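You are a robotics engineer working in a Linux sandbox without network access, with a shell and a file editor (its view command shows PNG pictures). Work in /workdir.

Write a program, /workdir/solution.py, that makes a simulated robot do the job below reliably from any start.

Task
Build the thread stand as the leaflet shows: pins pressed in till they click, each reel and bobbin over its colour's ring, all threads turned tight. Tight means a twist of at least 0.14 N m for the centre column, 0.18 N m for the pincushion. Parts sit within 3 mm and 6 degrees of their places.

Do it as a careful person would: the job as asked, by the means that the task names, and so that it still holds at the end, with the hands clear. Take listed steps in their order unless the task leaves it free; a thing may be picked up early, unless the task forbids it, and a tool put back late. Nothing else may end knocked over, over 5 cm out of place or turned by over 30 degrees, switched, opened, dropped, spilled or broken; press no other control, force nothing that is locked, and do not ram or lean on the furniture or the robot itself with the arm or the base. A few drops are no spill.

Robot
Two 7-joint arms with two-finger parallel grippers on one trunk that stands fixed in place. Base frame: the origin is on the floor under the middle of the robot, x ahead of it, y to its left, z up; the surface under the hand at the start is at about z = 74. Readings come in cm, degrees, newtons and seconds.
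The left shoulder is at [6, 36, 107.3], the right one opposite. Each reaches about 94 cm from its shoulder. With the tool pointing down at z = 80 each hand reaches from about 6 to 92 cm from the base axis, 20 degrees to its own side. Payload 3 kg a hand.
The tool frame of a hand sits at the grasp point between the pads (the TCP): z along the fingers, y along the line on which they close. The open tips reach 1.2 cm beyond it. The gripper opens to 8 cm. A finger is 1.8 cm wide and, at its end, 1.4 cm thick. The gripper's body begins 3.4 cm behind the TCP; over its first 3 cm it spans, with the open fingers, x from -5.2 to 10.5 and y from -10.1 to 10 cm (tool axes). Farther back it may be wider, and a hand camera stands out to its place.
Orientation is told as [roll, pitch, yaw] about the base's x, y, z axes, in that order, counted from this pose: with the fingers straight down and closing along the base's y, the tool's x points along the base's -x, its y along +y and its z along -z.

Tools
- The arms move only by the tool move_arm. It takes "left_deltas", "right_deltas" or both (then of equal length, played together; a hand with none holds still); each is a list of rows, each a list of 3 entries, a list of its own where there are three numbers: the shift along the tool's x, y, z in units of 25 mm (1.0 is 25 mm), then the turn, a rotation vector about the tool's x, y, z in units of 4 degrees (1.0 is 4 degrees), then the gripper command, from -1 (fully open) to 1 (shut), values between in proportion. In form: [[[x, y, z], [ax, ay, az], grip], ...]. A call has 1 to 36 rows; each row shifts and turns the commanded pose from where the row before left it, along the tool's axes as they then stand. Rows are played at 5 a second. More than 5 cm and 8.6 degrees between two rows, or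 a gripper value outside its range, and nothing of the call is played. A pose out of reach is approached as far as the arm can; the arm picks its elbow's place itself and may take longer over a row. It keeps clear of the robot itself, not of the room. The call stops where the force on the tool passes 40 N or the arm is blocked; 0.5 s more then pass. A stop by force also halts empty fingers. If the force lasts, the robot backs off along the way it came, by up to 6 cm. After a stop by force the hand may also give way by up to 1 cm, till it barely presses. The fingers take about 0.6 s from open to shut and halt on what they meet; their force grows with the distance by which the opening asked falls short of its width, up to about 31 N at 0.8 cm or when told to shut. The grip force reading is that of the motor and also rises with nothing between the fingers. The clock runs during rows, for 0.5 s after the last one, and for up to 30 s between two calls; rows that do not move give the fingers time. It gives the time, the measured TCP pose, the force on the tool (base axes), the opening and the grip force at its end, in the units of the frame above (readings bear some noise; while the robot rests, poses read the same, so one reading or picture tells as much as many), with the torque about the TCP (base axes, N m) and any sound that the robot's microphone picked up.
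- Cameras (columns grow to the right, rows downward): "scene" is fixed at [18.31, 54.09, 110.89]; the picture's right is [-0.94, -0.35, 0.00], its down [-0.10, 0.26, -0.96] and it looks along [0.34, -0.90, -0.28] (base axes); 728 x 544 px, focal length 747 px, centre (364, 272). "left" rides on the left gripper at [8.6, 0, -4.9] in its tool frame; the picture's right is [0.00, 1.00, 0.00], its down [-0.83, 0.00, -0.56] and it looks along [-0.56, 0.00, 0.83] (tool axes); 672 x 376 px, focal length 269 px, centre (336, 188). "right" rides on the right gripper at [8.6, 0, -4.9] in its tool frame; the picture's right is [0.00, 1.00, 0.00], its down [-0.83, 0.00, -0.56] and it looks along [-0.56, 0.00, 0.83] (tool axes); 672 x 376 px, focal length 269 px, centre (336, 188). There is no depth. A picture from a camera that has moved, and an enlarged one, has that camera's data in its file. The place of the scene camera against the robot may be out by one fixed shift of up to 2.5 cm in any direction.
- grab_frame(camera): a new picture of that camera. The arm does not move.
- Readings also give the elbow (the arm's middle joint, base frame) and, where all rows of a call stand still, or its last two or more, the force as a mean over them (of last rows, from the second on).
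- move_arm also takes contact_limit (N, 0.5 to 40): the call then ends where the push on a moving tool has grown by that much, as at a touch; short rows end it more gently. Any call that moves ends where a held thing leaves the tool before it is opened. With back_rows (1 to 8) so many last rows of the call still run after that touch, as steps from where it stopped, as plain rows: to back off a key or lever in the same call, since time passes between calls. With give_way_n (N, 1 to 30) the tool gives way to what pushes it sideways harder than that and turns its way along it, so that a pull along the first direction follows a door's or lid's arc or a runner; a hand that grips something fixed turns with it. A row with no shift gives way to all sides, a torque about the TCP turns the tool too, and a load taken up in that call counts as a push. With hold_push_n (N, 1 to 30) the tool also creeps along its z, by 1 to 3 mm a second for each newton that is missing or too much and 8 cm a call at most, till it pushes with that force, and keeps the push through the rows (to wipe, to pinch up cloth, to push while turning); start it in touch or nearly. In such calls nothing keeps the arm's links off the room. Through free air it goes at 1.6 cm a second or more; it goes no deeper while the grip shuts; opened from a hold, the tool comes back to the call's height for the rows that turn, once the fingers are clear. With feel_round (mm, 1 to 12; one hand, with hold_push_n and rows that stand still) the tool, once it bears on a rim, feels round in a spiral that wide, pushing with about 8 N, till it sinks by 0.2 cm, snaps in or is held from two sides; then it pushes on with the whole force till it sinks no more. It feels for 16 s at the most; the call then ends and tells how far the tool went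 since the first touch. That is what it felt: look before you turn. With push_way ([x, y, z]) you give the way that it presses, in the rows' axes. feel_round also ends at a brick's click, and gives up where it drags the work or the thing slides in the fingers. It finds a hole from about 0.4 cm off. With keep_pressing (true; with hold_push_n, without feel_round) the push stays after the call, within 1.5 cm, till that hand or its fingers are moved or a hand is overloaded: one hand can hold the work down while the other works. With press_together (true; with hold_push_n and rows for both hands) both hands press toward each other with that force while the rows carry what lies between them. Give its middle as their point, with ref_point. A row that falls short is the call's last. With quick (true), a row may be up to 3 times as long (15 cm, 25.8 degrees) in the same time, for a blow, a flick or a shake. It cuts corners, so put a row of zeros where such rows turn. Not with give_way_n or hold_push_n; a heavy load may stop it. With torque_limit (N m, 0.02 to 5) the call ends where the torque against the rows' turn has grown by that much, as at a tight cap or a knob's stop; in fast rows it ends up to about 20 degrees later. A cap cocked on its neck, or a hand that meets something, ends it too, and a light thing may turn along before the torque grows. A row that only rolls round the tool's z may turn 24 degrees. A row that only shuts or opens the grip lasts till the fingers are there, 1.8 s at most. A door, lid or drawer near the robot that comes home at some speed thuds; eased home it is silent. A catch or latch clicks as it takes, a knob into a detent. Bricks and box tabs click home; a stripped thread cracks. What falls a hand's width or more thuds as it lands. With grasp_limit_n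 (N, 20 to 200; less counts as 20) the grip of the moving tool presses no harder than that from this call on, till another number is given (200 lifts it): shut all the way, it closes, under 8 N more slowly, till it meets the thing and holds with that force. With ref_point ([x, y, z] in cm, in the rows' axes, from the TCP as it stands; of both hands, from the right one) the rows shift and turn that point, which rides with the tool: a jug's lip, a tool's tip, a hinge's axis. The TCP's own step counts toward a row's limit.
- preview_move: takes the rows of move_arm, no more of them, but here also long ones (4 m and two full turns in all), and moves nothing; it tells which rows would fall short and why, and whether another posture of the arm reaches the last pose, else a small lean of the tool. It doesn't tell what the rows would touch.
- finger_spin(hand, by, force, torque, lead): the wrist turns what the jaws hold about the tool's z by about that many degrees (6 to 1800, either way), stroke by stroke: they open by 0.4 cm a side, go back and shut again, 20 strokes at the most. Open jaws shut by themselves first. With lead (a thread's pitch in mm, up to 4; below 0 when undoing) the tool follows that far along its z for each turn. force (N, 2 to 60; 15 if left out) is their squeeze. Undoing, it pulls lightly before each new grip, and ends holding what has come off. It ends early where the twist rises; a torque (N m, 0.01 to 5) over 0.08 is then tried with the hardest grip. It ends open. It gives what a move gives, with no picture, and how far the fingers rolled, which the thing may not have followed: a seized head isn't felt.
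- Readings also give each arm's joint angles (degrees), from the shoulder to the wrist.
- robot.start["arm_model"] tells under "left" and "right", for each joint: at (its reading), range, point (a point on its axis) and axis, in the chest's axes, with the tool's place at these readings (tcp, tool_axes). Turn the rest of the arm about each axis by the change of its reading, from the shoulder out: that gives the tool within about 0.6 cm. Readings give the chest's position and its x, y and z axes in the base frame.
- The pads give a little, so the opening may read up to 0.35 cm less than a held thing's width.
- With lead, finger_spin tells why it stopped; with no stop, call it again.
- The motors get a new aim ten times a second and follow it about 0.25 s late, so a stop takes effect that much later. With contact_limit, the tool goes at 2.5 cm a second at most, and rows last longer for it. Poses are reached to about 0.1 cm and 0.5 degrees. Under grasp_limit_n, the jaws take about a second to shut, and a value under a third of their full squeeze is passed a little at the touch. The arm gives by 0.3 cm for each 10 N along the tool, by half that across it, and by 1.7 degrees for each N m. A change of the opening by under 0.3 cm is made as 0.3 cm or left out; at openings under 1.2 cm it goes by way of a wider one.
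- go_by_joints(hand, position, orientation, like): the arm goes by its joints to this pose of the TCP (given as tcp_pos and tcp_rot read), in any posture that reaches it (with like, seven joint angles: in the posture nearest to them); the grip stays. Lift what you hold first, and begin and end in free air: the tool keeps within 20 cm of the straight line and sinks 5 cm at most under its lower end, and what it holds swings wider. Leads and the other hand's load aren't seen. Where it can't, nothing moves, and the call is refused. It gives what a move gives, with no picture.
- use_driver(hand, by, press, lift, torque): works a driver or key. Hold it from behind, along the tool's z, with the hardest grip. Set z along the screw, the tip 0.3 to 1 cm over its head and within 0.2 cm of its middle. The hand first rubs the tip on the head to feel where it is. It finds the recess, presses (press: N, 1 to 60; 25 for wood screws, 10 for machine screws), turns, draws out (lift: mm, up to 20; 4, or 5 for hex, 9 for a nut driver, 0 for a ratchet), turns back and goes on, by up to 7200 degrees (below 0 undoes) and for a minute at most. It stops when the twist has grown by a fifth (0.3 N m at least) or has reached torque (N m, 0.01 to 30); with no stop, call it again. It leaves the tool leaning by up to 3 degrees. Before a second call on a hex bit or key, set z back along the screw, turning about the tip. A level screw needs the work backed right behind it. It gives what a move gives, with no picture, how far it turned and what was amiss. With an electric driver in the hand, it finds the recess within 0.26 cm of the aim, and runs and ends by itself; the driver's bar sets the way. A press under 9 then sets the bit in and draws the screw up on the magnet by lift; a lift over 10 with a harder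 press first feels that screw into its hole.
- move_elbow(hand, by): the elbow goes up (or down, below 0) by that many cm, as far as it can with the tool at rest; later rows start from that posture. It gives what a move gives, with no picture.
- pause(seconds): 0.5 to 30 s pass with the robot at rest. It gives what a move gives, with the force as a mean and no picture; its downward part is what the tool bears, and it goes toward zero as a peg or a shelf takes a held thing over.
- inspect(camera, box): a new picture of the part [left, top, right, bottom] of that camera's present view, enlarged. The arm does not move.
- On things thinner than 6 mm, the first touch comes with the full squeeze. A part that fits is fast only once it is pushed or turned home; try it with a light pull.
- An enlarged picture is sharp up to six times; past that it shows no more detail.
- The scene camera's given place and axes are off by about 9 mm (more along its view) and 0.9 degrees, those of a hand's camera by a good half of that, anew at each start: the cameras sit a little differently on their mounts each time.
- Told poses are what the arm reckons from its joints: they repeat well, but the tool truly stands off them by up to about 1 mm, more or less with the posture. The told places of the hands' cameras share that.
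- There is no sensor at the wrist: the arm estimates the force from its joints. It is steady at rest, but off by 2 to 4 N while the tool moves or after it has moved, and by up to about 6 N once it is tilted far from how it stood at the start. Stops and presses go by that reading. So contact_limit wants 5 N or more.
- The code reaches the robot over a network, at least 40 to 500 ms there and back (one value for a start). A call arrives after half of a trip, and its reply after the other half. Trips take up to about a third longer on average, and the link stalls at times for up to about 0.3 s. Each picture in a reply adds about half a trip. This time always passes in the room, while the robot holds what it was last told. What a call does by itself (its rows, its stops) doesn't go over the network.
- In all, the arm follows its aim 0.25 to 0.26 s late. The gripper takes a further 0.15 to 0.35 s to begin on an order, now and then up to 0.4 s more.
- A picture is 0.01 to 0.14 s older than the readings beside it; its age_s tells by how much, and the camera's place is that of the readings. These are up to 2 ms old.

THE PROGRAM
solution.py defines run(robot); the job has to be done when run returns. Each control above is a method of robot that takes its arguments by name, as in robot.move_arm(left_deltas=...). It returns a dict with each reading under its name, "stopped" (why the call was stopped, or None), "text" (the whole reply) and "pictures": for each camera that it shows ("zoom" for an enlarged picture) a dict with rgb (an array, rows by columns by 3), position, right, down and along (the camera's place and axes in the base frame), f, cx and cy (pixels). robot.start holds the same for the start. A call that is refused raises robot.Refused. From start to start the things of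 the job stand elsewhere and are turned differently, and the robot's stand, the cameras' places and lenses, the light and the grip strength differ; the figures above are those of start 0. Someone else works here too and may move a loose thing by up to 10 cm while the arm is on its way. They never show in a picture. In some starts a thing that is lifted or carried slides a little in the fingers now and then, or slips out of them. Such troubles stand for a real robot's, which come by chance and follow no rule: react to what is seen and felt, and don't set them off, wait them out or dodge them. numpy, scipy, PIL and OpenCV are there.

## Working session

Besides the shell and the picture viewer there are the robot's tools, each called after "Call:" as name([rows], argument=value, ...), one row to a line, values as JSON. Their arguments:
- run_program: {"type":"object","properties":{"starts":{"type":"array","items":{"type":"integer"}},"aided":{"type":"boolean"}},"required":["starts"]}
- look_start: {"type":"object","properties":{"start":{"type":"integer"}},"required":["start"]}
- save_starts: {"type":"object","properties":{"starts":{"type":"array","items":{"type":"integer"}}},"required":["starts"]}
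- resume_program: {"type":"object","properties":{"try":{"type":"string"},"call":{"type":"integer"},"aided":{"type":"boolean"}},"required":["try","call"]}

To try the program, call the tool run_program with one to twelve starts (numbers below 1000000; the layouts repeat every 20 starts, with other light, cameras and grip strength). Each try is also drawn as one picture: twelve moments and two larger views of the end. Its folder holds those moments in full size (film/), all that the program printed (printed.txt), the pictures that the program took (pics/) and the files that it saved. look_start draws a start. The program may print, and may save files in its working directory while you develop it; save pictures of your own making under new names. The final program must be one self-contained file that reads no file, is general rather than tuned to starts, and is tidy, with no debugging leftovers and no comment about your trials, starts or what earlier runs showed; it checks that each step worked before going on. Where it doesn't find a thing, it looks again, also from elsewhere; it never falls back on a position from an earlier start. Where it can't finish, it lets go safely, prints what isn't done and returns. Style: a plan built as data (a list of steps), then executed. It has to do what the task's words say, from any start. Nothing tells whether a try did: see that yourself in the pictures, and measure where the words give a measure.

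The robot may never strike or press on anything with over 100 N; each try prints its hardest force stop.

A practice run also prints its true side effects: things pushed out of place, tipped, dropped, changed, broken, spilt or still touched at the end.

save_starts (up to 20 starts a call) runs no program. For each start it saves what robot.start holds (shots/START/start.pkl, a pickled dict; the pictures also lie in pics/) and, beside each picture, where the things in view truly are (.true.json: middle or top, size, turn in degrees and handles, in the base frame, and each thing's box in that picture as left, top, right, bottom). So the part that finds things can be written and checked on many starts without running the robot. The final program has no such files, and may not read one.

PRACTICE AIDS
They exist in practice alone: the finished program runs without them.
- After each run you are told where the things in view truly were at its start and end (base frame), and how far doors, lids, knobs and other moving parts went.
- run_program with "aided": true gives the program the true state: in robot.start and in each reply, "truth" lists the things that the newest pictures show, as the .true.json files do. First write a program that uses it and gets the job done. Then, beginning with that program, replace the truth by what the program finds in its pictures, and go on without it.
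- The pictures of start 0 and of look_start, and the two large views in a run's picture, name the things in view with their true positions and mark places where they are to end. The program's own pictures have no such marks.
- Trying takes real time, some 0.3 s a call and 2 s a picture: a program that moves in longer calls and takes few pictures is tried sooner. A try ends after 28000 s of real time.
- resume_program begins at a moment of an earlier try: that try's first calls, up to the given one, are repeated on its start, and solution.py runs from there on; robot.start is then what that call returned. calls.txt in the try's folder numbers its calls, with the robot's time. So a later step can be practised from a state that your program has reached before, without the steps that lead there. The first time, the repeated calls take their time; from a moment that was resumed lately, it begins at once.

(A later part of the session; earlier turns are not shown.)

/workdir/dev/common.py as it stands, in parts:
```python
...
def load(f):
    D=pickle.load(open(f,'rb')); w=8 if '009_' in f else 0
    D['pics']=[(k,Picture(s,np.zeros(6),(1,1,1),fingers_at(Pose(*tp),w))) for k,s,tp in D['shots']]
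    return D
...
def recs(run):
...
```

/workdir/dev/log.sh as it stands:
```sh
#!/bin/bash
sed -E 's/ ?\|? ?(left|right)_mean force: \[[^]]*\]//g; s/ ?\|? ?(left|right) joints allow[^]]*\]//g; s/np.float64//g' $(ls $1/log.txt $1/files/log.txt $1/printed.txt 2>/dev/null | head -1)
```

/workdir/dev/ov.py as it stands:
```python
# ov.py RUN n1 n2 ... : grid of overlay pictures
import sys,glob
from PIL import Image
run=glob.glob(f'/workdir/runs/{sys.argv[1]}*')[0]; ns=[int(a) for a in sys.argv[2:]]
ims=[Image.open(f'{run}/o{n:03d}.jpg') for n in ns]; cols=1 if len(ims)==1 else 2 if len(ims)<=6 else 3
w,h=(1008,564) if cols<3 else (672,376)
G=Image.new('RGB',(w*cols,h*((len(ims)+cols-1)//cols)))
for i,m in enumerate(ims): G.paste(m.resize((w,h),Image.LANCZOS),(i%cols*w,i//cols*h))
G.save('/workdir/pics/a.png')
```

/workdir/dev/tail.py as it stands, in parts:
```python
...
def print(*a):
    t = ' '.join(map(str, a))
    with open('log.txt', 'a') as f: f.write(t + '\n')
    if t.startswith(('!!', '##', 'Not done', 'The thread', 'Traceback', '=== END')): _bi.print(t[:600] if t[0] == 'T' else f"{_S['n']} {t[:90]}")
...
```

```bash
cd /workdir && cat src/30_arm.py; cat dev/tail.py dev/drop.py
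```

```text
# ---------------------------------------------------------------- the arms

DOWN = turn("y", 180)
CAMERA = Pose((8.6, 0, -4.93), turn("y", -34.2) @ turn("z", 90))
UPPER_ARM, FOREARM, ELBOW_OFFSET, WRIST_OFFSET, HAND_LENGTH = 31.6, 38.4, 8.25, 8.8, 20.7

# The hand in the tool's axes, as ranges of x, |y| and z. A finger's y counts from its pad.
FINGER = [((-0.9, 0.9), (0, 1.6), (0.4, 1.2)), ((-0.9, 0.9), (0, 1.9), (-0.7, 0.4)), ((-1, 1), (0.2, 2.3), (-2, -0.7)),
          ((-1, 1), (0.5, 2.7), (-3.4, -2))]
BODY = [((-2.2, 2.2), (-10.3, 10.3), (-5, -3.3)), ((-2.8, 2.8), (-10.4, 10.4), (-10, -5)),
        ((-5.6, 0), (-1.8, 1.8), (-8.4, -4.2)), ((7.1, 11.4), (-1.6, 1.6), (-8.1, -4.4)), ((0, 9), (-1.2, 1.2), (-13, -6)),
        ((-6, 6), (-9.8, 9.8), (-17, -9.8)), ((-7, 7), (-7, 7), (-28, -17))]
PLENTY, FOREARM_ROOM = 2.5, 8.5
SAG = 1.3  # Room that is left under a load, in case it slides down in the fingers.
EMPTY = 0.06
THREAD_PITCH = 1.25  # mm


def finger_boxes(opening):
    return [(x, np.add(y, opening / 2), z) for x, y, z in FINGER]


def fingers_at(tool, opening):
    skin = np.vstack([lattice(*(spread(low + 0.15, high - 0.15, 0.4) for low, high in box)) for box in finger_boxes(opening)])
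    return Thing("fingers", Solid(np.vstack([skin, skin * [1, -1, 1]]), 0.45), tool)


def hand_frame(yaw, tilt):
    """Fingers down, turned by yaw; a tilt above zero swings the camera up over the fingers."""
    return turn("z", yaw) @ DOWN @ turn("y", tilt)


def upright(tools):
    return tools.axis[..., 2] < -0.9995


def yaw_of(tool):
    return bearing(tool.frame[..., 1]) - 90


def lowest(tools, boxes):
    corners = np.array([corner for box in boxes for corner in product(*box)])
    return tools.height + (tools.frame[..., 2, :] @ np.vstack([corners, corners * [1, -1, 1]]).T).min(-1)


def hand_room(tools, opening, cloud, load=None):
    """How far the hand and its load stay from the table and from the cloud's points, at each tool pose."""
    room = np.minimum(lowest(tools, BODY) - TABLE, PLENTY)
    room[lowest(tools, finger_boxes(opening)) < TABLE + 0.1] = 0
    boxes = np.float32(finger_boxes(opening) + BODY)
    for index in np.flatnonzero(room > 0):
        local = np.float32((cloud - tools.origin[index]) @ tools.frame[index])
        near = local[(np.abs(local - np.float32([2.5, 0, -10])) < np.float32([13, 13.5, 22])).all(1)]
        x, y, z = near[:, 0], np.abs(near[:, 1]), near[:, 2]
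        for (x0, x1), (y0, y1), (z0, z1) in boxes:
            gaps = np.maximum(np.maximum(np.maximum(x0 - x, x - x1), np.maximum(y0 - y, y - y1)), np.maximum(z0 - z, z - z1))
            room[index] = gaps.min(initial=room[index])
        if load:
            inside = (local - load.pose.origin) @ load.pose.frame - load.shape.middle
            gaps = np.maximum(length(inside[:, :2]) - load.shape.radius, np.abs(inside[:, 2]) - load.shape.height / 2)
            room[index] = min(gaps.min(initial=room[index]), tools[index].at(load.skin)[:, 2].min() - TABLE)
    return room


def way(start, end, stride, swing=0):
    """Poses from start to end, a stride apart at most; the tool swings about the vertical on the way."""
    swing = wrapped(yaw_of(end) - yaw_of(start), swing)
    shift, rest = end.origin - start.origin, spin_of(start.frame.T @ turn("z", -swing) @ end.frame)
    count = int(max(length(shift), (abs(swing) + length(rest)) / 2.6) / stride) + 1
    shares = np.arange(1, count + 1)[:, None] / count
    return Pose(start.origin + shares * shift, turn("z", shares[:, 0] * swing) @ start.frame @ spin(shares * rest))


def apart(first, second):
    """The distance and the angle between two poses."""
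    return length(first.origin - second.origin), length(spin_of(first.frame.swapaxes(-1, -2) @ second.frame))


class Arm:
    """One arm with its gripper and camera. Its aim is the pose that was last commanded."""

    def __init__(self, robot, side):
        self.robot, self.side = robot, side
        model = robot.start["arm_model"][side]
        self.shoulder = np.add(robot.start["chest position"], model["point"][0])
        self.limits = np.array([(-150, 150), (-90, 90), (-90, 90), (37, 167), (-125, 125), (14, 165),
                                np.add(model["range"][6], (12, -12))])
        self.home, self.failures = Pose((44, 1.65 * self.shoulder[1], 120), DOWN), []
        lens = robot.start["pictures"][side]
        self.focal, self.view = lens["f"], 2 * np.array([lens["cx"], lens["cy"]])
        self.mount, self.balance = np.zeros(6), np.ones(3)
        self.opening, self.load = 8.0, None
        self.read(robot.start)
        self.aim, self.lens = self.pose, self.pose.inverse().at(lens["position"])

    def read(self, reply):
        frame = Rotation.from_euler("xyz", reply[f"{self.side}_tcp_rot"], degrees=True).as_matrix() @ DOWN
        self.pose, self.width = Pose(reply[f"{self.side}_tcp_pos"], frame), reply[f"{self.side}_grip_width"]
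        self.elbow_swing = abs(reply[f"{self.side}_joint angles"][2])

    def call(self, control, **arguments):
        try:
            reply = getattr(self.robot, control)(**arguments)
        except self.robot.Refused as refusal:
            self.aim = self.pose
            raise Trouble(f"the {self.side} arm refuses: {refusal}") from refusal
        self.read(reply)
        distance, angle = apart(self.pose, self.aim)
        if reply["stopped"] or control not in ("move_arm", "pause") or "hold_push_n" in arguments or distance > 0.25 or angle > 1.2:
            self.aim = self.pose
        if self.load and (self.width < EMPTY or "left the tool" in (reply["stopped"] or "")):
            raise Slipped(self.unload())
        return reply

    def posture(self, tools):
        """The joint angles that reach each pose with the elbow up, and points along the forearm."""
        flange, approach = tools.at((0, 0, -HAND_LENGTH)) - self.shoulder, tools.axis
        upper, lower = np.hypot(UPPER_ARM, ELBOW_OFFSET), np.hypot(FOREARM, ELBOW_OFFSET)
        upper_skew, lower_skew = np.arctan2(ELBOW_OFFSET, UPPER_ARM), np.arctan2(ELBOW_OFFSET, FOREARM)
        forearm = outward = unit(flange * LEVEL)
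        for _ in range(10):
            guide = np.where(upright(tools)[..., None], outward, forearm)
            sideways = unit(guide - dot(guide, approach)[..., None] * approach)
            wrist = flange - WRIST_OFFSET * sideways
            bend = np.arccos(np.clip((dot(wrist, wrist) - upper ** 2 - lower ** 2) / (2 * upper * lower), -1, 1))
            lean = (np.radians(angle_between(wrist, UP)) - upper_skew
                    - np.arctan2(lower * np.sin(bend), upper + lower * np.cos(bend)))
            elbow = bend + upper_skew + lower_skew
            forearm = unit(wrist * LEVEL) * np.sin(lean + elbow)[..., None] + UP * np.cos(lean + elbow)[..., None]
        hinge = np.cross(sideways, approach)
        joints = [bearing(wrist), np.degrees(lean), 0 * lean, np.degrees(elbow),
                  angle_about(forearm, np.cross(UP, unit(wrist * LEVEL)), hinge), angle_about(hinge, forearm, approach),
                  wrapped(angle_about(approach, hinge, tools.frame[..., 1]), self.limits[6].mean())]
        return np.stack(joints, -1), np.stack([self.shoulder + wrist - back * forearm for back in (0, 8, 16)], -2)

    def ease(self, tools, cloud):
        """By how many degrees the joints keep inside their limits; below zero if the forearm meets something."""
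        joints, forearm = self.posture(tools)
        joints[..., 5] += 30 * upright(tools)  # An upright hand passes the straight wrist without a flip.
        margin = np.minimum(joints - self.limits[:, 0], self.limits[:, 1] - joints).min(-1)
        tall = cKDTree(cloud[cloud[:, 2] > forearm[..., 2].min(initial=np.inf) - FOREARM_ROOM], balanced_tree=False)
        gaps = np.minimum(tall.query(forearm, distance_upper_bound=10)[0], forearm[..., 2] - TABLE)
        return np.where(gaps.min(-1) > FOREARM_ROOM, margin, -90)

    def reluctance(self, tools):
        """Grows with each failure of this arm at about the same place, and faster if the hand was also turned alike."""
        total = np.zeros(len(tools))
        for failure in self.failures:
            total += (length((tools.origin - failure.origin) * LEVEL) < 2) * (1 + 2 * (apart(tools, failure)[1] < 25))
        return total

    def play(self, poses, openings=None, **options):
        """Commands the poses, a row each; gives the last reply."""
        grips = 1 - np.broadcast_to(self.opening if openings is None else openings, len(poses)) / 4
        for first in range(0, len(poses), 36):
            rows = []
            for index in range(first, min(first + 36, len(poses))):
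                step, self.aim = self.aim.inverse() @ poses[index], poses[index]
                rows.append([(step.origin / 2.5).tolist(), (spin_of(step.frame) / 4).tolist(), float(grips[index])])
            self.opening = 4 * (1 - rows[-1][2])
            reply = self.call("move_arm", **{f"{self.side}_deltas": rows}, **options)
            if reply["stopped"] or apart(self.pose, poses[index])[0] > 1.5:
                break
        return reply

    def held(self):
        """The load at its pose in the room."""
        return self.load.posed(self.pose @ self.load.pose)

    def unload(self):
        part, self.load = self.held(), None
        return part

    def rest(self, rows, **options):
        return self.play(joined([self.aim] * rows), **options)

    def grip(self, opening):
        self.opening = opening
        self.rest(3)

    def glide(self, goal, stride=0.6, **options):
        """A short straight move that ends at rest."""
        return self.play(joined([way(self.aim, goal, stride), goal, goal]), **options)

    def rise(self, height):
        if self.aim.height < height:
            self.glide(self.aim.raised(height - self.aim.height), 2)

    def dip(self, goal):
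        """Comes to the goal from a little above and beside it, so that the joints' friction always acts alike."""
        above = goal.shifted(0.5 * UP + 0.15 * unit(np.cross(UP, goal.origin - self.shoulder)))
        self.play(joined([way(self.aim, above, 0.6), above, goal, goal, goal]))

    def settle(self, goal, tolerance, point=(0, 0, 0)):
        """Takes out the miss between a point of the tool and its place at the goal."""
        for _ in range(3):
            miss = goal.at(point) - self.pose.at(point)
            if length(miss * [1, 1, 0.4]) < tolerance:
                break
            self.dip(self.aim.shifted(0.75 * miss))

    def sweep(self, start, end, stride):
        """A way on which the wrist goes round the shoulder, so that the joints stay between their values at its ends."""
        ends = joined([start, end])
        joints, wrists = self.posture(ends)[0], ends.at((0, 0, -HAND_LENGTH)) - self.shoulder
        poses = joined([start, way(start, end, stride / 8, np.diff(joints[:, 0] - joints[:, 6])[0])])
        radii, bearings = (np.linspace(*values, len(poses)) for values in (length(wrists * LEVEL), bearing(wrists)))
        wrists = self.shoulder + radii[:, None] * turn("z", bearings)[..., 0]
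        poses = poses.shifted((wrists - poses.at((0, 0, -HAND_LENGTH))) * LEVEL)
        distances, angles = apart(poses[:-1], poses[1:])
        progress = np.cumsum(np.maximum(distances, angles / 2.6))
        marks = spread(0, progress[-1], stride)[1:-1]
        return joined([poses[1 + np.searchsorted(progress, marks)], end])

    def crossings(self, start, end, stride):
        """A sweep from start to end, and then one for which the hand is first set upright."""
        yield self.sweep(start, end, stride)
        first, second = (Pose(pose.origin - HAND_LENGTH * pose.axis * LEVEL, hand_frame(yaw_of(pose), 0)) for pose in (start, end))
        yield joined(self.sweep(*leg, stride) for leg in ((start, first), (first, second), (second, end)))

    def route(self, goal, cloud, opening):
        """The lowest clear way up, across and down to the goal, as these three legs."""
        slack = min(0, self.ease(self.aim, cloud)) - 6
        for height in min(self.aim.height, goal.height) + np.arange(0, 32, 1.2):
            start, end = (pose.raised(max(0, height - pose.height)) for pose in (self.aim, goal))
            up, down = way(self.aim, start, 1.2), way(end, goal, 1.2)
            for across in self.crossings(start, end, 1.5):
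                level, poses = joined([start, across]), joined([up, across, down])
                level = joined([level, level.raised(-SAG)]) if self.load else level
                if (self.ease(poses, cloud).min() > slack and np.abs(np.diff(self.posture(poses)[0], axis=0)).max() < 40
                        and all(hand_room(level, width, cloud, self.load).min() > 0.9 for width in {opening, self.opening})):
                    return up, across[(len(across) - 1) % 2::2], down
        raise Trouble(f"the {self.side} arm finds no clear way")

    def travel(self, goal, cloud, opening=None):
        """Goes to the goal; the fingers change to the new opening once they are clear."""
        opening = self.opening if opening is None else opening
        self.failures.append(goal)
        for _ in range(2):
            up, across, down = self.route(goal, cloud, opening)
            poses = joined([up, up[-1], across, across[-1], down, goal, goal, goal])
            reply = self.play(poses, np.where(np.arange(len(poses)) <= len(up), self.opening, opening))
            if reply["stopped"]:
                self.glide(self.aim.raised(2))
                raise Trouble(f"the {self.side} arm was stopped: {reply['stopped']}")
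            if self.elbow_swing > 40:
                self.call("move_elbow", hand=self.side, by=30)
            distance, angle = apart(self.pose, goal)
            if distance < 0.5 and angle < 2.5 and self.elbow_swing < 75:
                self.failures.pop()
                return
            self.untangle()
        raise Trouble(f"the {self.side} arm falls short of its goal")

    def untangle(self):
        """Brings the joints back into the posture that the plans count on, high over the bench."""
        self.rise(100)
        outward = unit((self.aim.origin - self.shoulder) * LEVEL)
        goal = Pose(self.shoulder + 48 * outward, hand_frame(bearing(outward), 0))
        self.call("go_by_joints", hand=self.side, position=goal.origin.tolist(),
                  orientation=[0, 0, float(bearing(outward))], like=self.posture(goal)[0].tolist())

    def screw(self, degrees, torque):
        """Turns what is between the fingers, following the thread; gives how far, and whether it met that torque."""
        rolled = 0
        for _ in range(int(np.ceil(abs(degrees) / 720))):
            reply = self.call("finger_spin", hand=self.side, by=float(np.copysign(720, degrees)), force=20, torque=torque,
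                              lead=float(np.copysign(THREAD_PITCH, degrees)))
            rolled, self.opening = rolled + abs(reply["fingers rolled"]), self.width
            if reply["stopped"]:
                return rolled, "torque" in reply["stopped"]
        return rolled, False

    def picture(self, points=None):
        """A picture of the whole view, or enlarged round these points."""
        if points is None:
            shot = self.robot.grab_frame(camera=self.side)["pictures"][self.side]
        else:
            local = (self.pose @ CAMERA).inverse().at(points)
            pixels = self.view / 2 + self.focal * local[:, :2] / np.maximum(local[:, 2:], 2)
            size = self.view * np.clip(((np.ptp(pixels, axis=0) + 40) / self.view).max(), 0.25, 1)
            corner = np.clip((pixels.min(0) + pixels.max(0) - size) / 2, 0, self.view - size)
            box = [int(value) for value in (*corner, *(corner + size))]
            shot = self.robot.inspect(camera=self.side, box=box)["pictures"]["zoom"]
        return Picture(dict(shot, position=self.pose.at(self.lens)), self.mount, self.balance, fingers_at(self.pose, self.width))




# ================= DEV TAIL
import time as _time, pickle as _pickle, traceback as _tb, os as _os, re as _re
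from PIL import Image as _Im, ImageDraw as _Dr
np.set_printoptions(precision=2, suppress=True, linewidth=200)
_S = dict(n=0, t=0, t0=_time.time(), job=None, pend=[], pics=0, truth={}, recs=[])
import builtins as _bi
def print(*a):
    t = ' '.join(map(str, a))
    with open('log.txt', 'a') as f: f.write(t + '\n')
    if t.startswith(('!!', '##', 'Not done', 'The thread', 'Traceback', '=== END')): _bi.print(t[:600] if t[0] == 'T' else f"{_S['n']} {t[:90]}")
def _f(v, d=2): return '[' + ' '.join(f'{x:.{d}f}' for x in np.ravel(v)) + ']'
def _tilt(t): return np.degrees(np.arctan2(t.frame[2, 0], -t.frame[2, 2]))
def _p(p): return 'None' if p is None else f'{_f(p.origin)} ax{_f(p.axis)}'
def _flush():
    job = _S['job']
    for n, tag, pic, arm, tool in _S['pend']:
        things = [t for t in job.bench.known() if hasattr(t.shape, 'marks')]
        if arm.load: things.append(arm.load.posed(tool @ arm.load.pose))
        k = 1.5
        im = _Im.fromarray(np.clip(pic.raw, 0, 255).astype(np.uint8)).resize(tuple(int(v * k) for v in pic.size), _Im.LANCZOS); d = _Dr.Draw(im)
        for t in things:
            m = t.shape.marks(t.pose, pic.eye, 0.15); W = t.pose.at(m.points)
            px, _ = pic.project(W); ok = pic.shows(W, t.name)
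            for (u, v), w in zip((px[ok] + 0.5) * k, m.weights[ok]): d.point([u, v], fill=(0, 255, 0) if w > 0.9 else (255, 0, 255))
        d.text((3, 3), f'{n} {tag}', fill=(255, 255, 255))
        im.save(f'o{n:03d}.jpg', quality=85)
    _S['pend'] = []
class _Robot:
    def __init__(s, r): s._r = r; s.start = r.start; s.Refused = r.Refused
    def __getattr__(s, name):
        def call(**kw):
            if name not in ('grab_frame', 'inspect'): _flush()
            _S['n'] += 1
            r = getattr(s._r, name)(**kw)
            for t in r.get('truth', []) or []: _S['truth'][t['name']] = t
            if r.get('truth'): _S['tlist'] = r['truth']
            if name in ('grab_frame', 'inspect'):
                _S['shot'] = {k: v for k, v in list(r['pictures'].values())[0].items() if k != 'rgb'}
                return r
            side = 'left' if 'left_deltas' in kw or kw.get('hand') == 'left' else 'right' if name != 'pause' else _S['job'].arm.side
            rows = len(kw.get(side + '_deltas', [])); opts = {k: v for k, v in kw.items() if 'deltas' not in k and k != 'hand'}
            extra = [l for l in r['text'].split('\n') if not _re.match(r'(t|left_\w+( angles)?|right_\w+( angles)?|chest \w+):', l) and "picture" not in l and l.strip() and "mean force" not in l and "allow a turn" not in l and "stops so far" not in l]
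            print(f"  {_S['n']:3d} t{r.get('t', 0):.0f} {side[0]} {name[:6]}{rows or ''} {opts or ''} {_f(r[side + '_tcp_pos'])} {_f(r[side + '_tcp_rot'], 1)} F{_f(r[side + '_ft_force'], 0)} w{r[side + '_grip_width']:.2f} J{_f(r[side + '_joint angles'], 0)} {' | '.join(extra)[:400].replace('the force on the tool changed by as much as was asked', 'touch').split('; the commanded')[0]}")
            return r
        return call
def _wrap(cls, name, show=None):
    old = getattr(cls, name)
    def new(self, *a, **k):
        t0 = _time.time(); r = old(self, *a, **k)
        print(f'   {name}', show(self, r, *a) if show else '', f'({_time.time() - t0:.0f}s)' if _time.time() - t0 > 3 else '')
        return r
    setattr(cls, name, new)
_init = Job.__init__
def _i(self, robot): _init(self, robot); _S['job'] = self
Job.__init__ = _i
_look = Job.look
def _l(self, points=None):
    pic = _look(self, points); import sys
    tag = sys._getframe(1).f_code.co_name + '/' + sys._getframe(2).f_code.co_name
    _S['pend'].append((_S['n'], tag, pic, self.arm, self.arm.pose)); print(f"  {_S['n']:3d} picture {tag}")
    dump = lambda p: None if p is None else (np.array(p.origin), np.array(p.frame))
    a = self.arm; b = self.bench
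    _S['recs'].append(dict(n=_S['n'], tag=tag, shot=_S['shot'], lens=pic.told.origin, side=a.side, mount=a.mount, balance=a.balance, tool=dump(a.pose), width=a.width,
        load=a.load and (a.load.name, dump(a.load.pose)), things={n: dump(t.pose) for n, t in b.things.items()},
        riders={n: (c, dump(p)) for n, (c, p) in b.riders.items()}, fixed=set(b.fixed), truth=dict(_S['truth']), tlist=_S.get('tlist'), note=_S.get('note')))
    return pic
Job.look = _l
_wrap(Bench, 'seek', lambda s, r, n, *a: f'{n} {r} {_p(s[n].pose)}' + (f' {_f(judge(s[n], a[0]))}' if r else ''))
_wrap(Bench, 'refit', lambda s, r, n, *a: f'{n} {r} {_p(s[n].pose)} {_f(judge(s[n], a[0]))}')
_wrap(Bench, 'track_stand', lambda s, r, p: f"{r} {_f(s['base'].pose.origin)} {bearing(s['base'].pose.frame[:, 0]):.1f} " + ' '.join(_f(np.array(judge(s[n], [p]))[[0, 2]]) for n in ('base', *s.riders) if judge(s[n], [p]).shown > 0.2))
_wrap(Job, 'calibrate_camera', lambda s, r, *a: f"{s.arm.side} {_f(s.arm.mount)} {_f(s.arm.balance)} base {_f(s.bench['base'].pose.origin)} {bearing(s.bench['base'].pose.frame[:, 0]):.1f}")
_wrap(Job, 'measure_load', lambda s, r, p: f'{"SLID " if r else ""}{_p(s.arm.load.pose)} {_f(judge(s.arm.load.posed(s.arm.pose @ s.arm.load.pose), [p]))}')
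_wrap(Job, 'pick', lambda s, r, t: f'{t.part.name} held {_p(s.arm.load.pose)}')
_wrap(Job, 'lower', lambda s, r, g, gap: f'{r} above {s.above(g):.2f} lead {g.lead:.2f} gap {gap:.2f} foot {_f((turn("z", -yaw_of(s.arm.pose)) @ (s.arm.held().pose.origin - g.pose.origin))[:2])} load {_f(s.arm.load.pose.origin)}')
_wrap(Planner, 'next_move', lambda s, t, p, g: t and (f'SHOVE {t.arm.side} {_f(t.start.origin)} to {_f(t.end.origin)} yaw {wrapped(yaw_of(t.start)):.0f} tilt {_tilt(t.start):.0f}' if isinstance(t, Shove) else f"{'PINCH ' if t.grip.top is None else ''}{t.part.name} {t.arm.side} cost {t.cost:.1f} yaw {wrapped(yaw_of(t.pick)):.0f} tilt {_tilt(t.pick):.0f} roll {roll_of(t.pick):.0f} {'direct' if t.goal is g else 'RELAY ' + _p(t.goal.pose)}"))
_co = Job.fit_part
def _c(self, step):
    print(f"=== {step.part} call {_S['n']} wall {_time.time() - _S['t0']:.0f}")
    return _co(self, step)
Job.fit_part = _c
_ti = Trouble.__init__
Trouble.__init__ = lambda s, m: _ti(s, '!! ' + m)
_run = run
def run(robot):
    try: _run(_Robot(robot))
    except Exception: print(_tb.format_exc())
    _flush(); _pickle.dump(_S['recs'], open('recs.pkl', 'wb'))
    print(f"=== END calls {_S['n']} wall {_time.time() - _S['t0']:.0f}")


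# ================= DEV: forced drops
_rng = np.random.default_rng(int(_time.time() * 1000) % 100000)
_DROPS = {}
_carry = Job.carry
def _c2(self, goals):
    arm = self.arm; name = arm.load.name
    if _DROPS.get(name, 0) <= 0: return _carry(self, goals)
    for goal in goals:
        if placing := self.planner.placing(arm, goal, self.grip): break
    place, gap = placing
    _DROPS[name] -= 1
    up, across, down = arm.route(place.raised(goal.lead + LIFT - gap), self.bench.cloud(), arm.opening)
    poses = joined([up, across, down]); k = int(_rng.integers(3, len(poses) + 1))
    part, arm.load = arm.load, None
    arm.play(poses[:k], np.where(np.arange(k) >= k - 2, self.grip.opening, 0)); arm.rest(3)
    print(f"## FORCED DROP of {name} after row {k} of {len(poses)} at {_f(arm.pose.at(part.centre))}")
    raise Slipped(part.posed(arm.pose @ part.pose))
Job.carry = _c2
def _wo(self, to_do):
    reviews = set(REVIEW_AFTER)
    while to_do:
        if not self.persist(self.fit_part, to_do[0], attempts=9):
            print('## GAVE UP', to_do[0].part)
            if to_do[0].finish != 'rest' or self.arm.load: return
            for s in list(to_do[1:]):
                if s.place == to_do[0].place: to_do.remove(s)
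        to_do.pop(0)
Job.work_off = _wo
def _some(*chances):
    for key, p in chances:
        names = [s.part for s in PLAN if key in s.part and (key != 'pin' or s.shape is PIN)]
        if _rng.random() < p: _DROPS[names[_rng.integers(len(names))]] = 1
```

```bash
cd /workdir && dev/log.sh runs/038_start17 | head -110 | cut -c1-230
```

```text
    1 t1 r move_a4  [40.19 -40.27 105.97] [0.1 0.0 0.0] F[-1 -1 -1] w7.99 J[-6 -36 -1 155 -0 62 -7] 
    2 t3 l move_a6  [57.94 -1.31 106.00] [0.0 0.2 0.0] F[1 1 0] w7.99 J[29 17 8 98 -2 66 37] 
    3 t10 l move_a30  [43.95 59.36 120.00] [-0.1 0.1 0.0] F[0 1 1] w7.99 J[-6 -22 -22 121 -8 80 -24] 
    4 t12 r move_a9  [40.91 -35.98 107.01] [-0.1 -0.1 -0.1] F[0 -1 0] w0.00 J[-3 -36 3 153 2 63 -2] 
    5 picture find_fittings/survey
    6 t17 r move_a18  [40.98 -4.02 106.96] [-0.2 0.0 -0.2] F[-1 0 -0] w0.00 J[10 -14 31 132 8 60 36] 
    7 picture find_fittings/survey
   seek base True [54.58 -25.83 74.00] ax[0.00 0.00 1.00] [0.96 1.00 2.00] (7s)
   seek rack True [59.14 -4.08 74.00] ax[0.00 0.00 1.00] [0.68 0.95 2.00] (4s)
   seek leaflet True [75.79 -29.38 74.00] ax[0.00 0.00 1.00] [0.60 1.00 1.26] 
    8 t27 r move_a14  [51.05 0.88 92.39] [0.2 30.1 0.4] F[-3 2 -0] w0.00 J[11 33 27 97 3 78 36] 
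    9 picture look_at/closer_looks
   10 t31 r move_a15  [51.11 -22.12 92.34] [0.2 30.1 0.3] F[-3 4 -2] w0.00 J[-5 16 20 119 2 75 14] 
   11 picture look_at/closer_looks
   12 t35 r move_a15  [51.11 -45.09 92.36] [0.3 30.1 0.4] F[-1 2 -2] w0.00 J[-18 14 8 121 -7 75 -6] 
   13 picture look_at/closer_looks
   14 t39 r move_a12  [63.25 -45.07 95.35] [0.0 15.0 0.2] F[-1 3 -2] w0.00 J[-19 21 12 106 -7 68 -4] 
   15 picture look_at/closer_looks
   16 t43 r move_a15  [63.28 -22.14 95.41] [-0.1 15.0 0.2] F[-2 -0 -2] w0.00 J[-4 24 19 103 -4 69 16] 
   17 picture look_at/closer_looks
   18 t47 r move_a15  [63.22 0.90 95.40] [-0.1 15.0 0.2] F[-2 -0 -2] w0.00 J[14 40 23 78 -7 77 36] 
   19 picture look_at/closer_looks
   20 t51 r move_a17  [52.90 -22.61 86.46] [0.1 -4.9 -63.1] F[0 2 1] w0.00 J[11 11 5 140 -12 28 90] 
   21 picture look_at/looks_round
   22 t56 r move_a17  [52.74 -26.28 93.64] [0.3 14.9 11.7] F[-1 2 -1] w0.00 J[-1 7 13 129 -1 59 1] 
   23 picture look_at/looks_round
   24 t60 r move_a17  [54.36 -29.44 86.46] [0.0 -5.1 86.7] F[0 0 0] w0.00 J[-13 12 20 140 3 28 -83] 
   25 picture look_at/looks_round
   calibrate_camera right [-0.03 0.38 0.27 0.11 0.05 -0.08] [1.00 1.00 1.04] base [55.04 -25.88 74.03] -91.0 (9s)
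   refit leaflet True [76.23 -29.22 74.00] ax[0.00 0.00 1.00] [0.66 0.95 2.71] 
   refit rack True [59.50 -4.11 74.00] ax[0.00 0.00 1.00] [0.77 0.97 6.28] 
   seek centre column True [51.84 -42.00 75.58] ax[-0.84 0.55 0.00] [0.69 1.00 6.14] (93s)
   seek button dish True [56.99 -50.61 74.00] ax[0.00 0.00 1.00] [0.84 0.98 5.21] (5s)
   seek pincushion True [67.80 -32.01 74.00] ax[0.00 0.00 1.00] [0.83 0.94 6.92] (5s)
   seek green reel True [67.97 -16.82 74.00] ax[0.00 0.00 1.00] [0.83 0.85 7.05] (6s)
   seek blue reel True [43.96 4.33 74.00] ax[0.00 0.00 1.00] [0.82 0.75 3.92] (4s)
   seek yellow reel True [70.54 1.55 74.00] ax[0.00 0.00 1.00] [0.81 0.95 3.77] (4s)
   seek red reel True [76.36 5.92 74.00] ax[0.00 0.00 1.00] [0.79 0.85 2.14] (4s)
   seek thimble True [40.63 -27.96 74.00] ax[0.00 0.00 1.00] [0.88 0.81 7.00] (6s)
   seek green bobbin True [43.72 -12.38 74.00] ax[0.00 0.00 1.00] [0.79 0.77 6.25] (6s)
   seek blue bobbin True [42.47 -20.96 74.00] ax[0.00 0.00 1.00] [0.87 0.84 6.93] (5s)
   seek yellow bobbin True [49.97 -2.90 74.00] ax[0.00 0.00 1.00] [0.80 0.81 5.84] (4s)
   seek red bobbin True [68.01 -40.70 74.00] ax[0.00 0.00 1.00] [0.82 0.96 5.25] (5s)
   26 t95 r move_a23  [43.90 -59.43 119.98] [0.1 -0.1 -0.2] F[0 1 -0] w0.00 J[-38 -21 5 122 2 79 -33] 
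   27 t103 l move_a36  [57.29 -22.97 86.50] [0.3 -4.7 -126.4] F[0 0 1] w7.99 J[41 58 12 60 -6 62 -76] 
   28 t105 l move_a5  [57.26 -22.98 86.49] [0.3 -4.8 -126.4] F[0 1 1] w7.99 J[41 58 12 60 -6 61 -76] 
   29 picture look_at/looks_round
   30 t110 l move_a17  [51.92 -21.96 93.05] [0.1 4.8 -51.5] F[2 1 -0] w7.99 J[54 46 -4 68 3 70 -1] 
   31 picture look_at/looks_round
   32 t114 l move_a17  [51.70 -27.42 86.48] [0.1 -4.9 23.5] F[0 1 1] w7.99 J[65 59 -16 59 10 62 75] 
   33 picture look_at/looks_round
   calibrate_camera left [0.04 -0.16 -0.06 0.31 0.39 -0.26] [1.02 1.00 1.01] base [54.93 -25.76 74.02] -91.0 (9s)
=== centre column call 33 wall 216
   next_move centre column left cost 11.4 yaw 147 tilt 45 roll 0 RELAY [51.05 -10.45 74.00] ax[0.00 0.00 1.00] (9s)
   34 t136 l move_a36  [47.04 -38.83 79.80] [-0.1 45.2 146.7] F[0 -0 4] w4.39 J[62 69 -1 60 -63 21 -98] 
   35 t137 l move_a3  [47.04 -38.82 79.79] [-0.1 45.2 146.8] F[0 -0 4] w4.39 J[62 69 -1 60 -62 21 -98] 
   36 picture pick/new
   refit centre column True [51.83 -41.84 75.58] ax[-0.84 0.54 0.00] [0.93 1.00 0.79] 
   37 t139 l move_a3  [47.00 -38.73 79.76] [-0.1 45.2 146.8] F[0 -1 4] w4.39 J[62 68 -2 60 -63 21 -97] 
   38 t141 l move_a9 {'contact_limit': 10} [46.98 -38.75 77.25] [-0.4 45.3 146.8] F[0 -0 5] w4.39 J[62 72 -2 57 -63 21 -96] stopped in row 7 (left hand): touch
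!! the fingers don't get down to the centre column
=== centre column call 38 wall 236
   next_move centre column left cost 12.7 yaw -33 tilt -25 roll 0 RELAY [51.05 -10.45 74.00] ax[0.00 0.00 1.00] (11s)
   39 t152 l move_a34  [47.03 -38.70 80.17] [-0.2 -24.8 -32.9] F[-1 -1 4] w4.39 J[68 72 -11 51 -5 37 37] 
   40 picture pick/new
   refit centre column True [51.81 -41.85 75.58] ax[-0.84 0.55 0.00] [0.69 1.00 1.00] 
   41 t155 l move_a3  [47.03 -38.70 80.16] [-0.2 -24.8 -32.9] F[-1 -1 4] w4.39 J[68 72 -11 51 -5 37 37] 
   42 t157 l move_a9 {'contact_limit': 10} [47.00 -38.77 77.18] [-0.1 -25.0 -32.8] F[-0 -0 3] w4.39 J[68 77 -11 46 -5 37 38] stopped in row 8 (left hand): touch
!! the fingers don't get down to the centre column
=== centre column call 42 wall 255
   next_move centre column left cost 15.7 yaw -33 tilt -25 roll 0 RELAY [51.05 -10.45 74.00] ax[0.00 0.00 1.00] (7s)
   43 t164 l move_a10  [47.03 -38.66 80.19] [-0.1 -25.0 -32.8] F[-0 -1 3] w4.39 J[68 72 -11 51 -6 36 38] 
   44 picture pick/new
   refit centre column True [51.81 -41.85 75.58] ax[-0.84 0.55 0.00] [0.71 1.00 1.00] 
   45 t166 l move_a3  [47.03 -38.66 80.19] [-0.1 -25.0 -32.8] F[-0 -1 3] w4.39 J[68 72 -11 51 -6 36 38] 
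   46 t168 l move_a9 {'contact_limit': 10} [46.97 -38.67 77.21] [0.0 -25.0 -32.8] F[-0 1 3] w4.39 J[68 77 -11 46 -6 36 38] stopped in row 8 (left hand): touch
!! the fingers don't get down to the centre column
=== centre column call 46 wall 267
   next_move centre column left cost 17.1 yaw 147 tilt 45 roll 0 RELAY [51.05 -10.45 74.00] ax[0.00 0.00 1.00] (4s)
   47 t179 l move_a34  [47.02 -38.63 79.82] [0.0 45.0 147.0] F[-1 -0 4] w4.39 J[60 68 1 60 -65 22 -96] 
   48 picture pick/new
   refit centre column True [51.83 -41.81 75.58] ax[-0.84 0.54 0.00] [0.93 1.00 0.83] 
   49 t181 l move_a3  [47.02 -38.63 79.82] [0.0 45.0 147.0] F[-1 -0 4] w4.39 J[60 68 1 60 -65 22 -96] 
   50 t183 l move_a9 {'contact_limit': 10} [46.88 -38.66 77.11] [0.0 45.0 147.0] F[-1 1 5] w4.39 J[61 72 0 57 -66 22 -96] stopped in row 7 (left hand): touch
!! the fingers don't get down to the centre column
=== centre column call 50 wall 277
   next_move centre column right cost 4.2 yaw 147 tilt -0 roll 0 RELAY [45.95 -41.68 75.58] ax[1.00 0.00 0.00] (15s)
   51 t199 l move_a36  [55.94 43.60 108.33] [0.0 12.6 -59.9] F[2 1 1] w4.39 J[13 -5 -17 122 -14 69 -59] 
   52 t203 l move_a13  [44.00 59.36 120.10] [0.1 -0.1 -0.2] F[0 -1 1] w4.39 J[0 -24 -26 121 -10 80 -22] 
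   53 t208 r move_a26  [49.54 -40.31 79.67] [0.0 0.1 146.9] F[-0 1 1] w4.45 J[-14 17 7 148 -8 15 -147] 
   54 picture pick/new
   refit centre column True [51.83 -41.99 75.58] ax[-0.84 0.54 0.00] [0.79 0.96 1.00] 
   55 t211 r move_a3  [49.57 -40.47 79.65] [0.0 0.1 146.9] F[-1 1 0] w4.45 J[-14 17 7 148 -8 15 -147] 
   56 t212 r move_a9 {'contact_limit': 10} [49.56 -40.46 77.41] [-0.1 0.1 146.9] F[-2 0 0] w4.45 J[-13 21 5 147 -9 12 -146] stopped in row 6 (right hand): touch
!! the fingers don't get down to the centre column
=== centre column call 56 wall 304
   next_move centre column right cost 4.8 yaw 147 tilt -0 roll 0 RELAY [45.95 -41.68 75.58] ax[1.00 0.00 0.00] (10s)
   57 t223 r move_a10  [46.95 -38.92 80.13] [0.0 0.1 146.9] F[-1 0 0] w4.45 J[-14 13 8 153 -8 14 -145] 
   58 picture pick/new
   refit centre column True [51.84 -42.01 75.58] ax[-0.84 0.54 0.00] [0.81 1.00 1.00] 
   59 t225 r move_a3  [46.94 -38.92 80.13] [0.0 0.1 146.9] F[-1 -0 -0] w4.45 J[-14 13 8 153 -8 14 -145] 
   60 t227 r move_a9 {'contact_limit': 10} [46.95 -38.87 77.42] [0.0 0.2 146.9] F[-0 0 0] w4.43 J[-12 19 5 152 -11 9 -143] stopped in row 7 (right hand): touch
!! the fingers don't get down to the centre column
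=== centre column call 60 wall 321
   next_move centre column right cost 6.1 yaw -33 tilt -0 roll 0 RELAY [45.95 -41.68 75.58] ax[1.00 0.00 0.00] (9s)
   61 t243 r move_a33  [47.03 -38.95 80.22] [0.2 0.4 -33.1] F[-1 0 -1] w4.45 J[25 15 -24 152 24 16 11] 
   62 picture pick/new
   refit centre column True [51.88 -42.03 75.58] ax[-0.84 0.55 0.00] [0.71 1.00 1.00] 
   63 t246 r move_a3  [47.03 -38.95 80.21] [0.2 0.4 -33.1] F[-1 0 -1] w4.45 J[25 15 -24 152 24 16 11] 
   64 t248 r move_a9 {'contact_limit': 10} [47.08 -38.91 77.43] [0.3 0.4 -33.1] F[-2 0 -0] w4.45 J[20 20 -17 150 31 12 6] stopped in row 7 (right hand): touch
```

```bash
cd /workdir && python dev/ov.py 038_start17 11 36 40 54 58 62; ls runs/038_start17 | head -30; cat runs/038_start17/printed.txt | tail -30 | cut -c1-250
```

```text
calls.txt
film
film.png
log.txt
o005.jpg
o007.jpg
o009.jpg
o011.jpg
o013.jpg
o015.jpg
o017.jpg
o019.jpg
o021.jpg
o023.jpg
o025.jpg
o029.jpg
o031.jpg
o033.jpg
o036.jpg
o040.jpg
o044.jpg
o048.jpg
o054.jpg
o058.jpg
o062.jpg
o066.jpg
o070.jpg
pics
printed.txt
recs.pkl
38 !! the fingers don't get down to the centre column
42 !! the fingers don't get down to the centre column
46 !! the fingers don't get down to the centre column
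50 !! the fingers don't get down to the centre column
56 !! the fingers don't get down to the centre column
60 !! the fingers don't get down to the centre column
64 !! the fingers don't get down to the centre column
68 !! the fingers don't get down to the centre column
72 !! the fingers don't get down to the centre column
72 ## GAVE UP centre column
74 Not done: centre column, pin for the green ring, pin for the blue ring, pin for the yellow
74 === END calls 74 wall 375
```

View /workdir/pics/a.png

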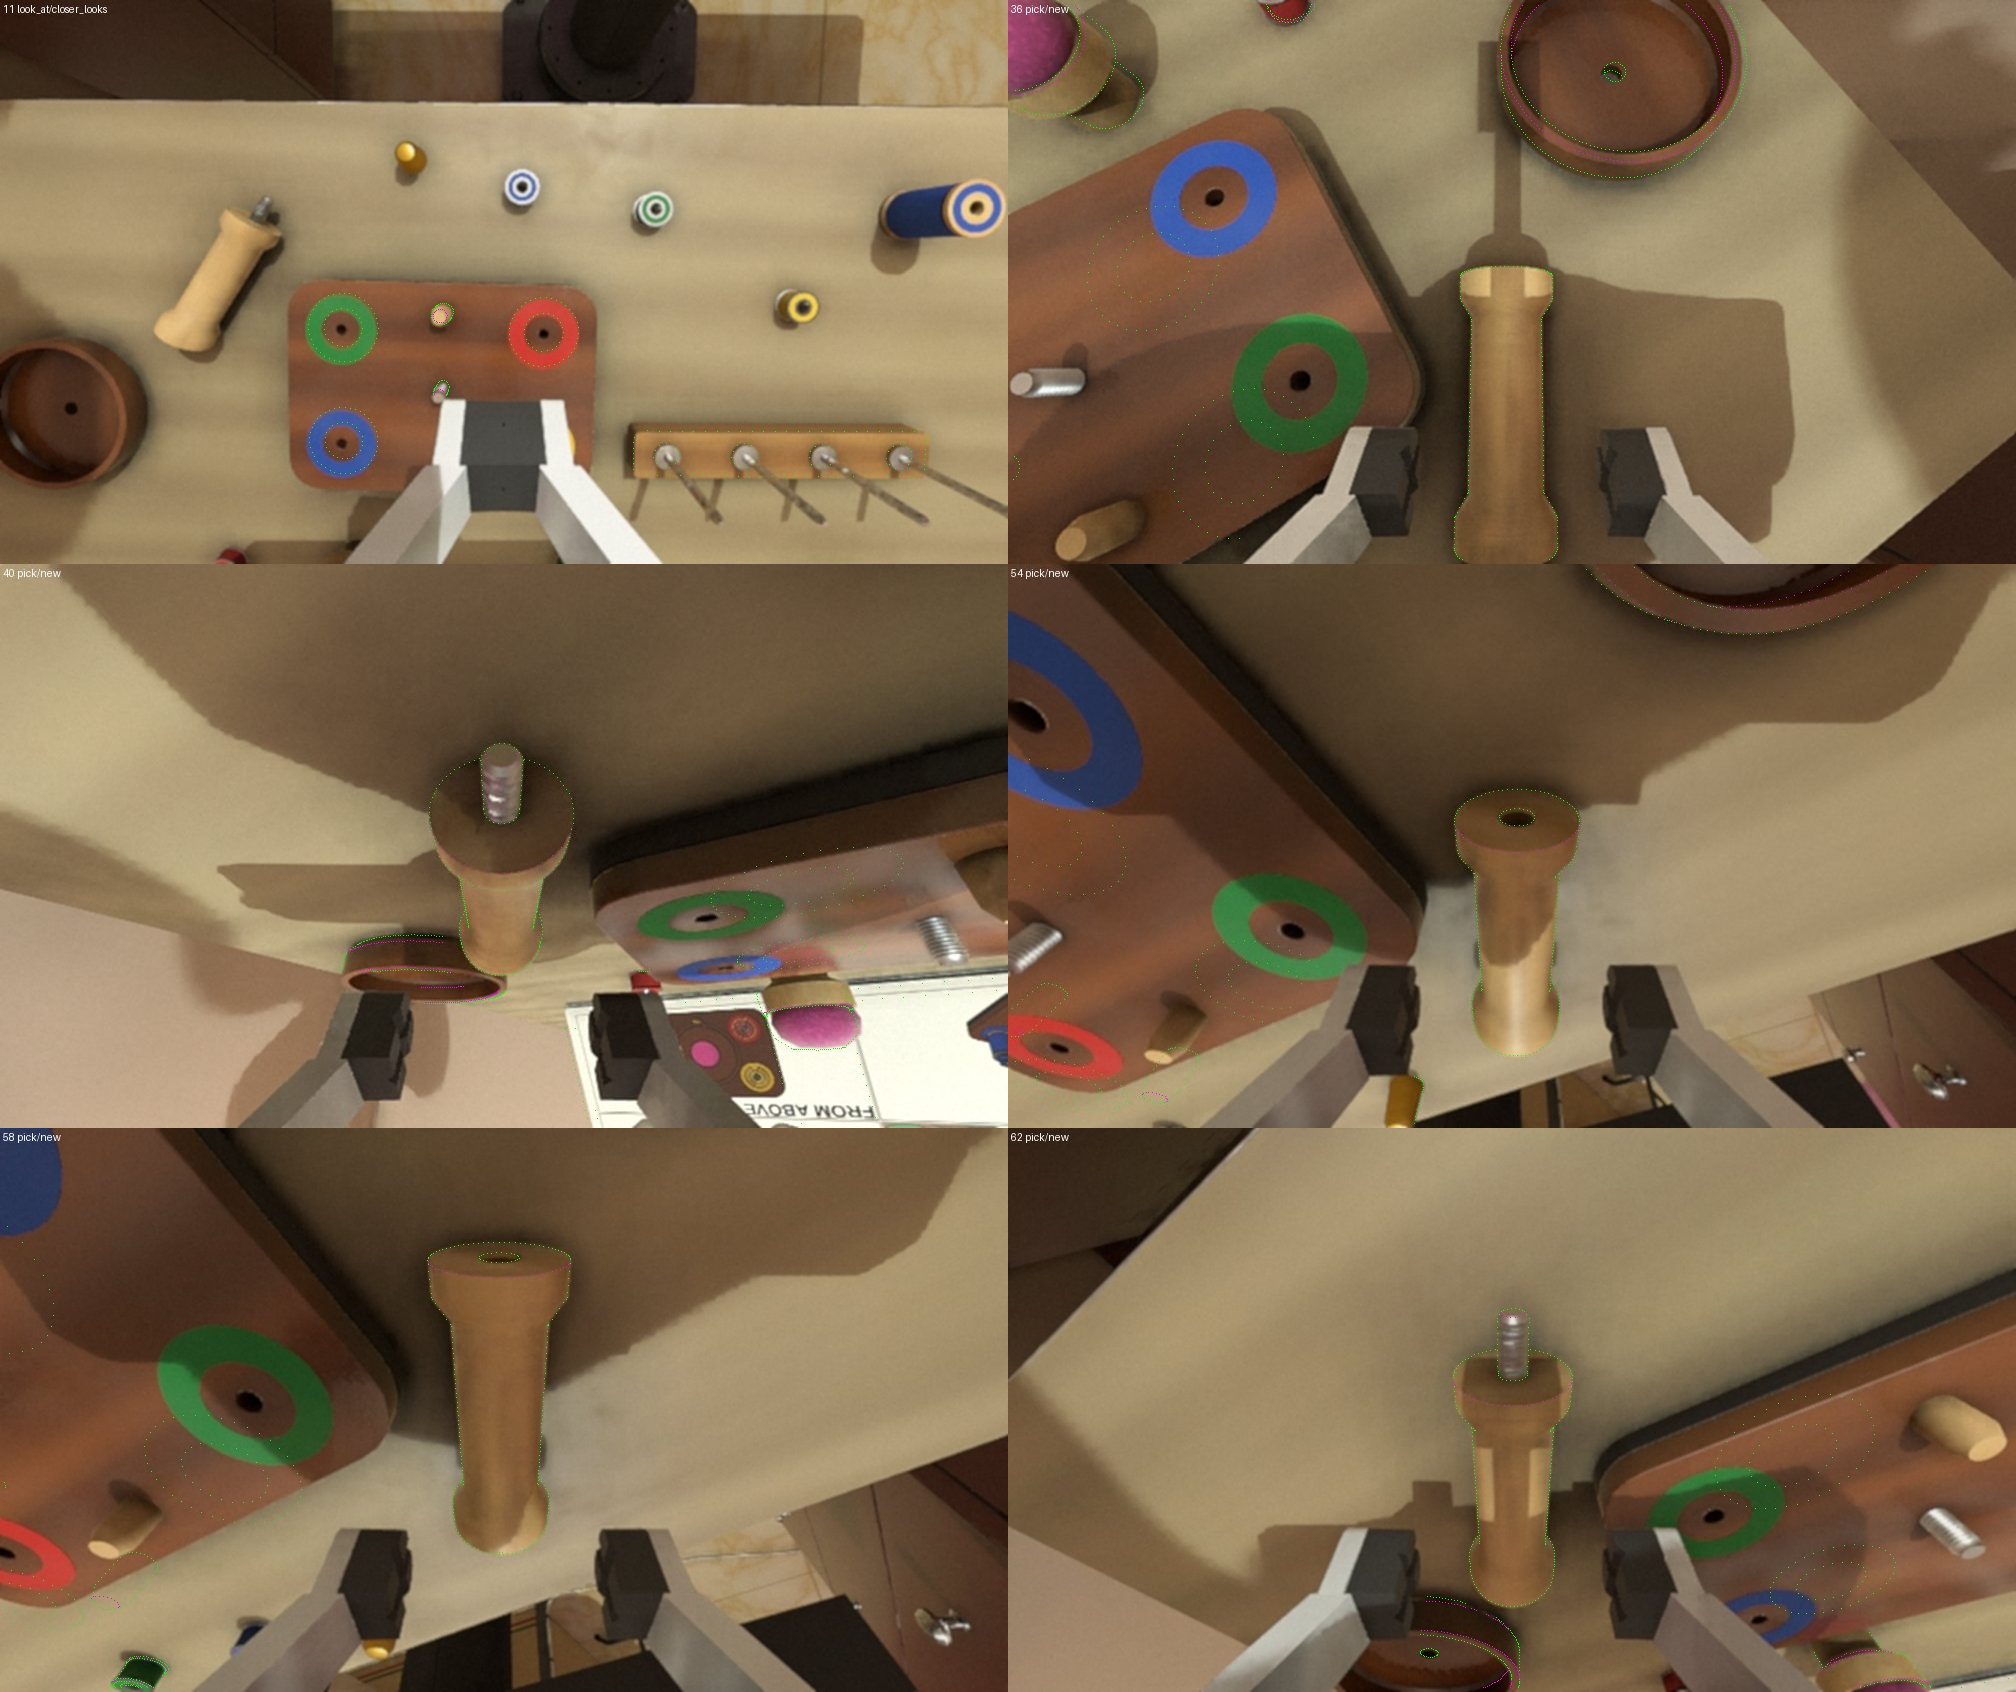

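```bash
cd /workdir && python dev/ov.py 038_start17 25 29 31 33; python - <<'E'
import pickle
R=pickle.load(open('runs/038_start17/recs.pkl','rb'))
for r in R:
    t=[x for x in r['tlist'] or [] if 'base' in x['name']]
    print(r['n'],r['tag'],[(x['name'],x.get('middle'),x.get('turn')) for x in t])
E
sed -n 28,40p runs/038_start17/calls.txt | cut -c1-200
```

```text
5 find_fittings/survey [('stand base', None, None)]
7 find_fittings/survey [('stand base', None, None)]
9 look_at/closer_looks [('stand base', None, None)]
11 look_at/closer_looks [('stand base', None, None)]
13 look_at/closer_looks [('stand base', None, None)]
15 look_at/closer_looks [('stand base', None, None)]
17 look_at/closer_looks [('stand base', None, None)]
19 look_at/closer_looks [('stand base', None, None)]
21 look_at/looks_round [('stand base', None, None)]
23 look_at/looks_round [('stand base', None, None)]
25 look_at/looks_round [('stand base', None, None)]
29 look_at/looks_round [('stand base', None, None)]
31 look_at/looks_round [('stand base', None, None)]
33 look_at/looks_round [('stand base', None, None)]
36 pick/new [('stand base', None, None)]
40 pick/new [('stand base', None, None)]
44 pick/new [('stand base', None, None)]
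48 pick/new [('stand base', None, None)]
54 pick/new [('stand base', None, None)]
58 pick/new [('stand base', None, None)]
62 pick/new [('stand base', None, None)]
66 pick/new [('stand base', None, None)]
70 pick/new [('stand base', None, None)]
28 104.9 s move_arm
29 105.1 s inspect
30 109.5 s move_arm
31 109.6 s inspect
32 114.0 s move_arm
33 114.2 s inspect
34 135.5 s move_arm
35 136.8 s move_arm
36 137.0 s grab_frame
37 138.9 s move_arm
38 141.1 s move_arm
39 152.3 s move_arm
40 152.7 s grab_frame
```

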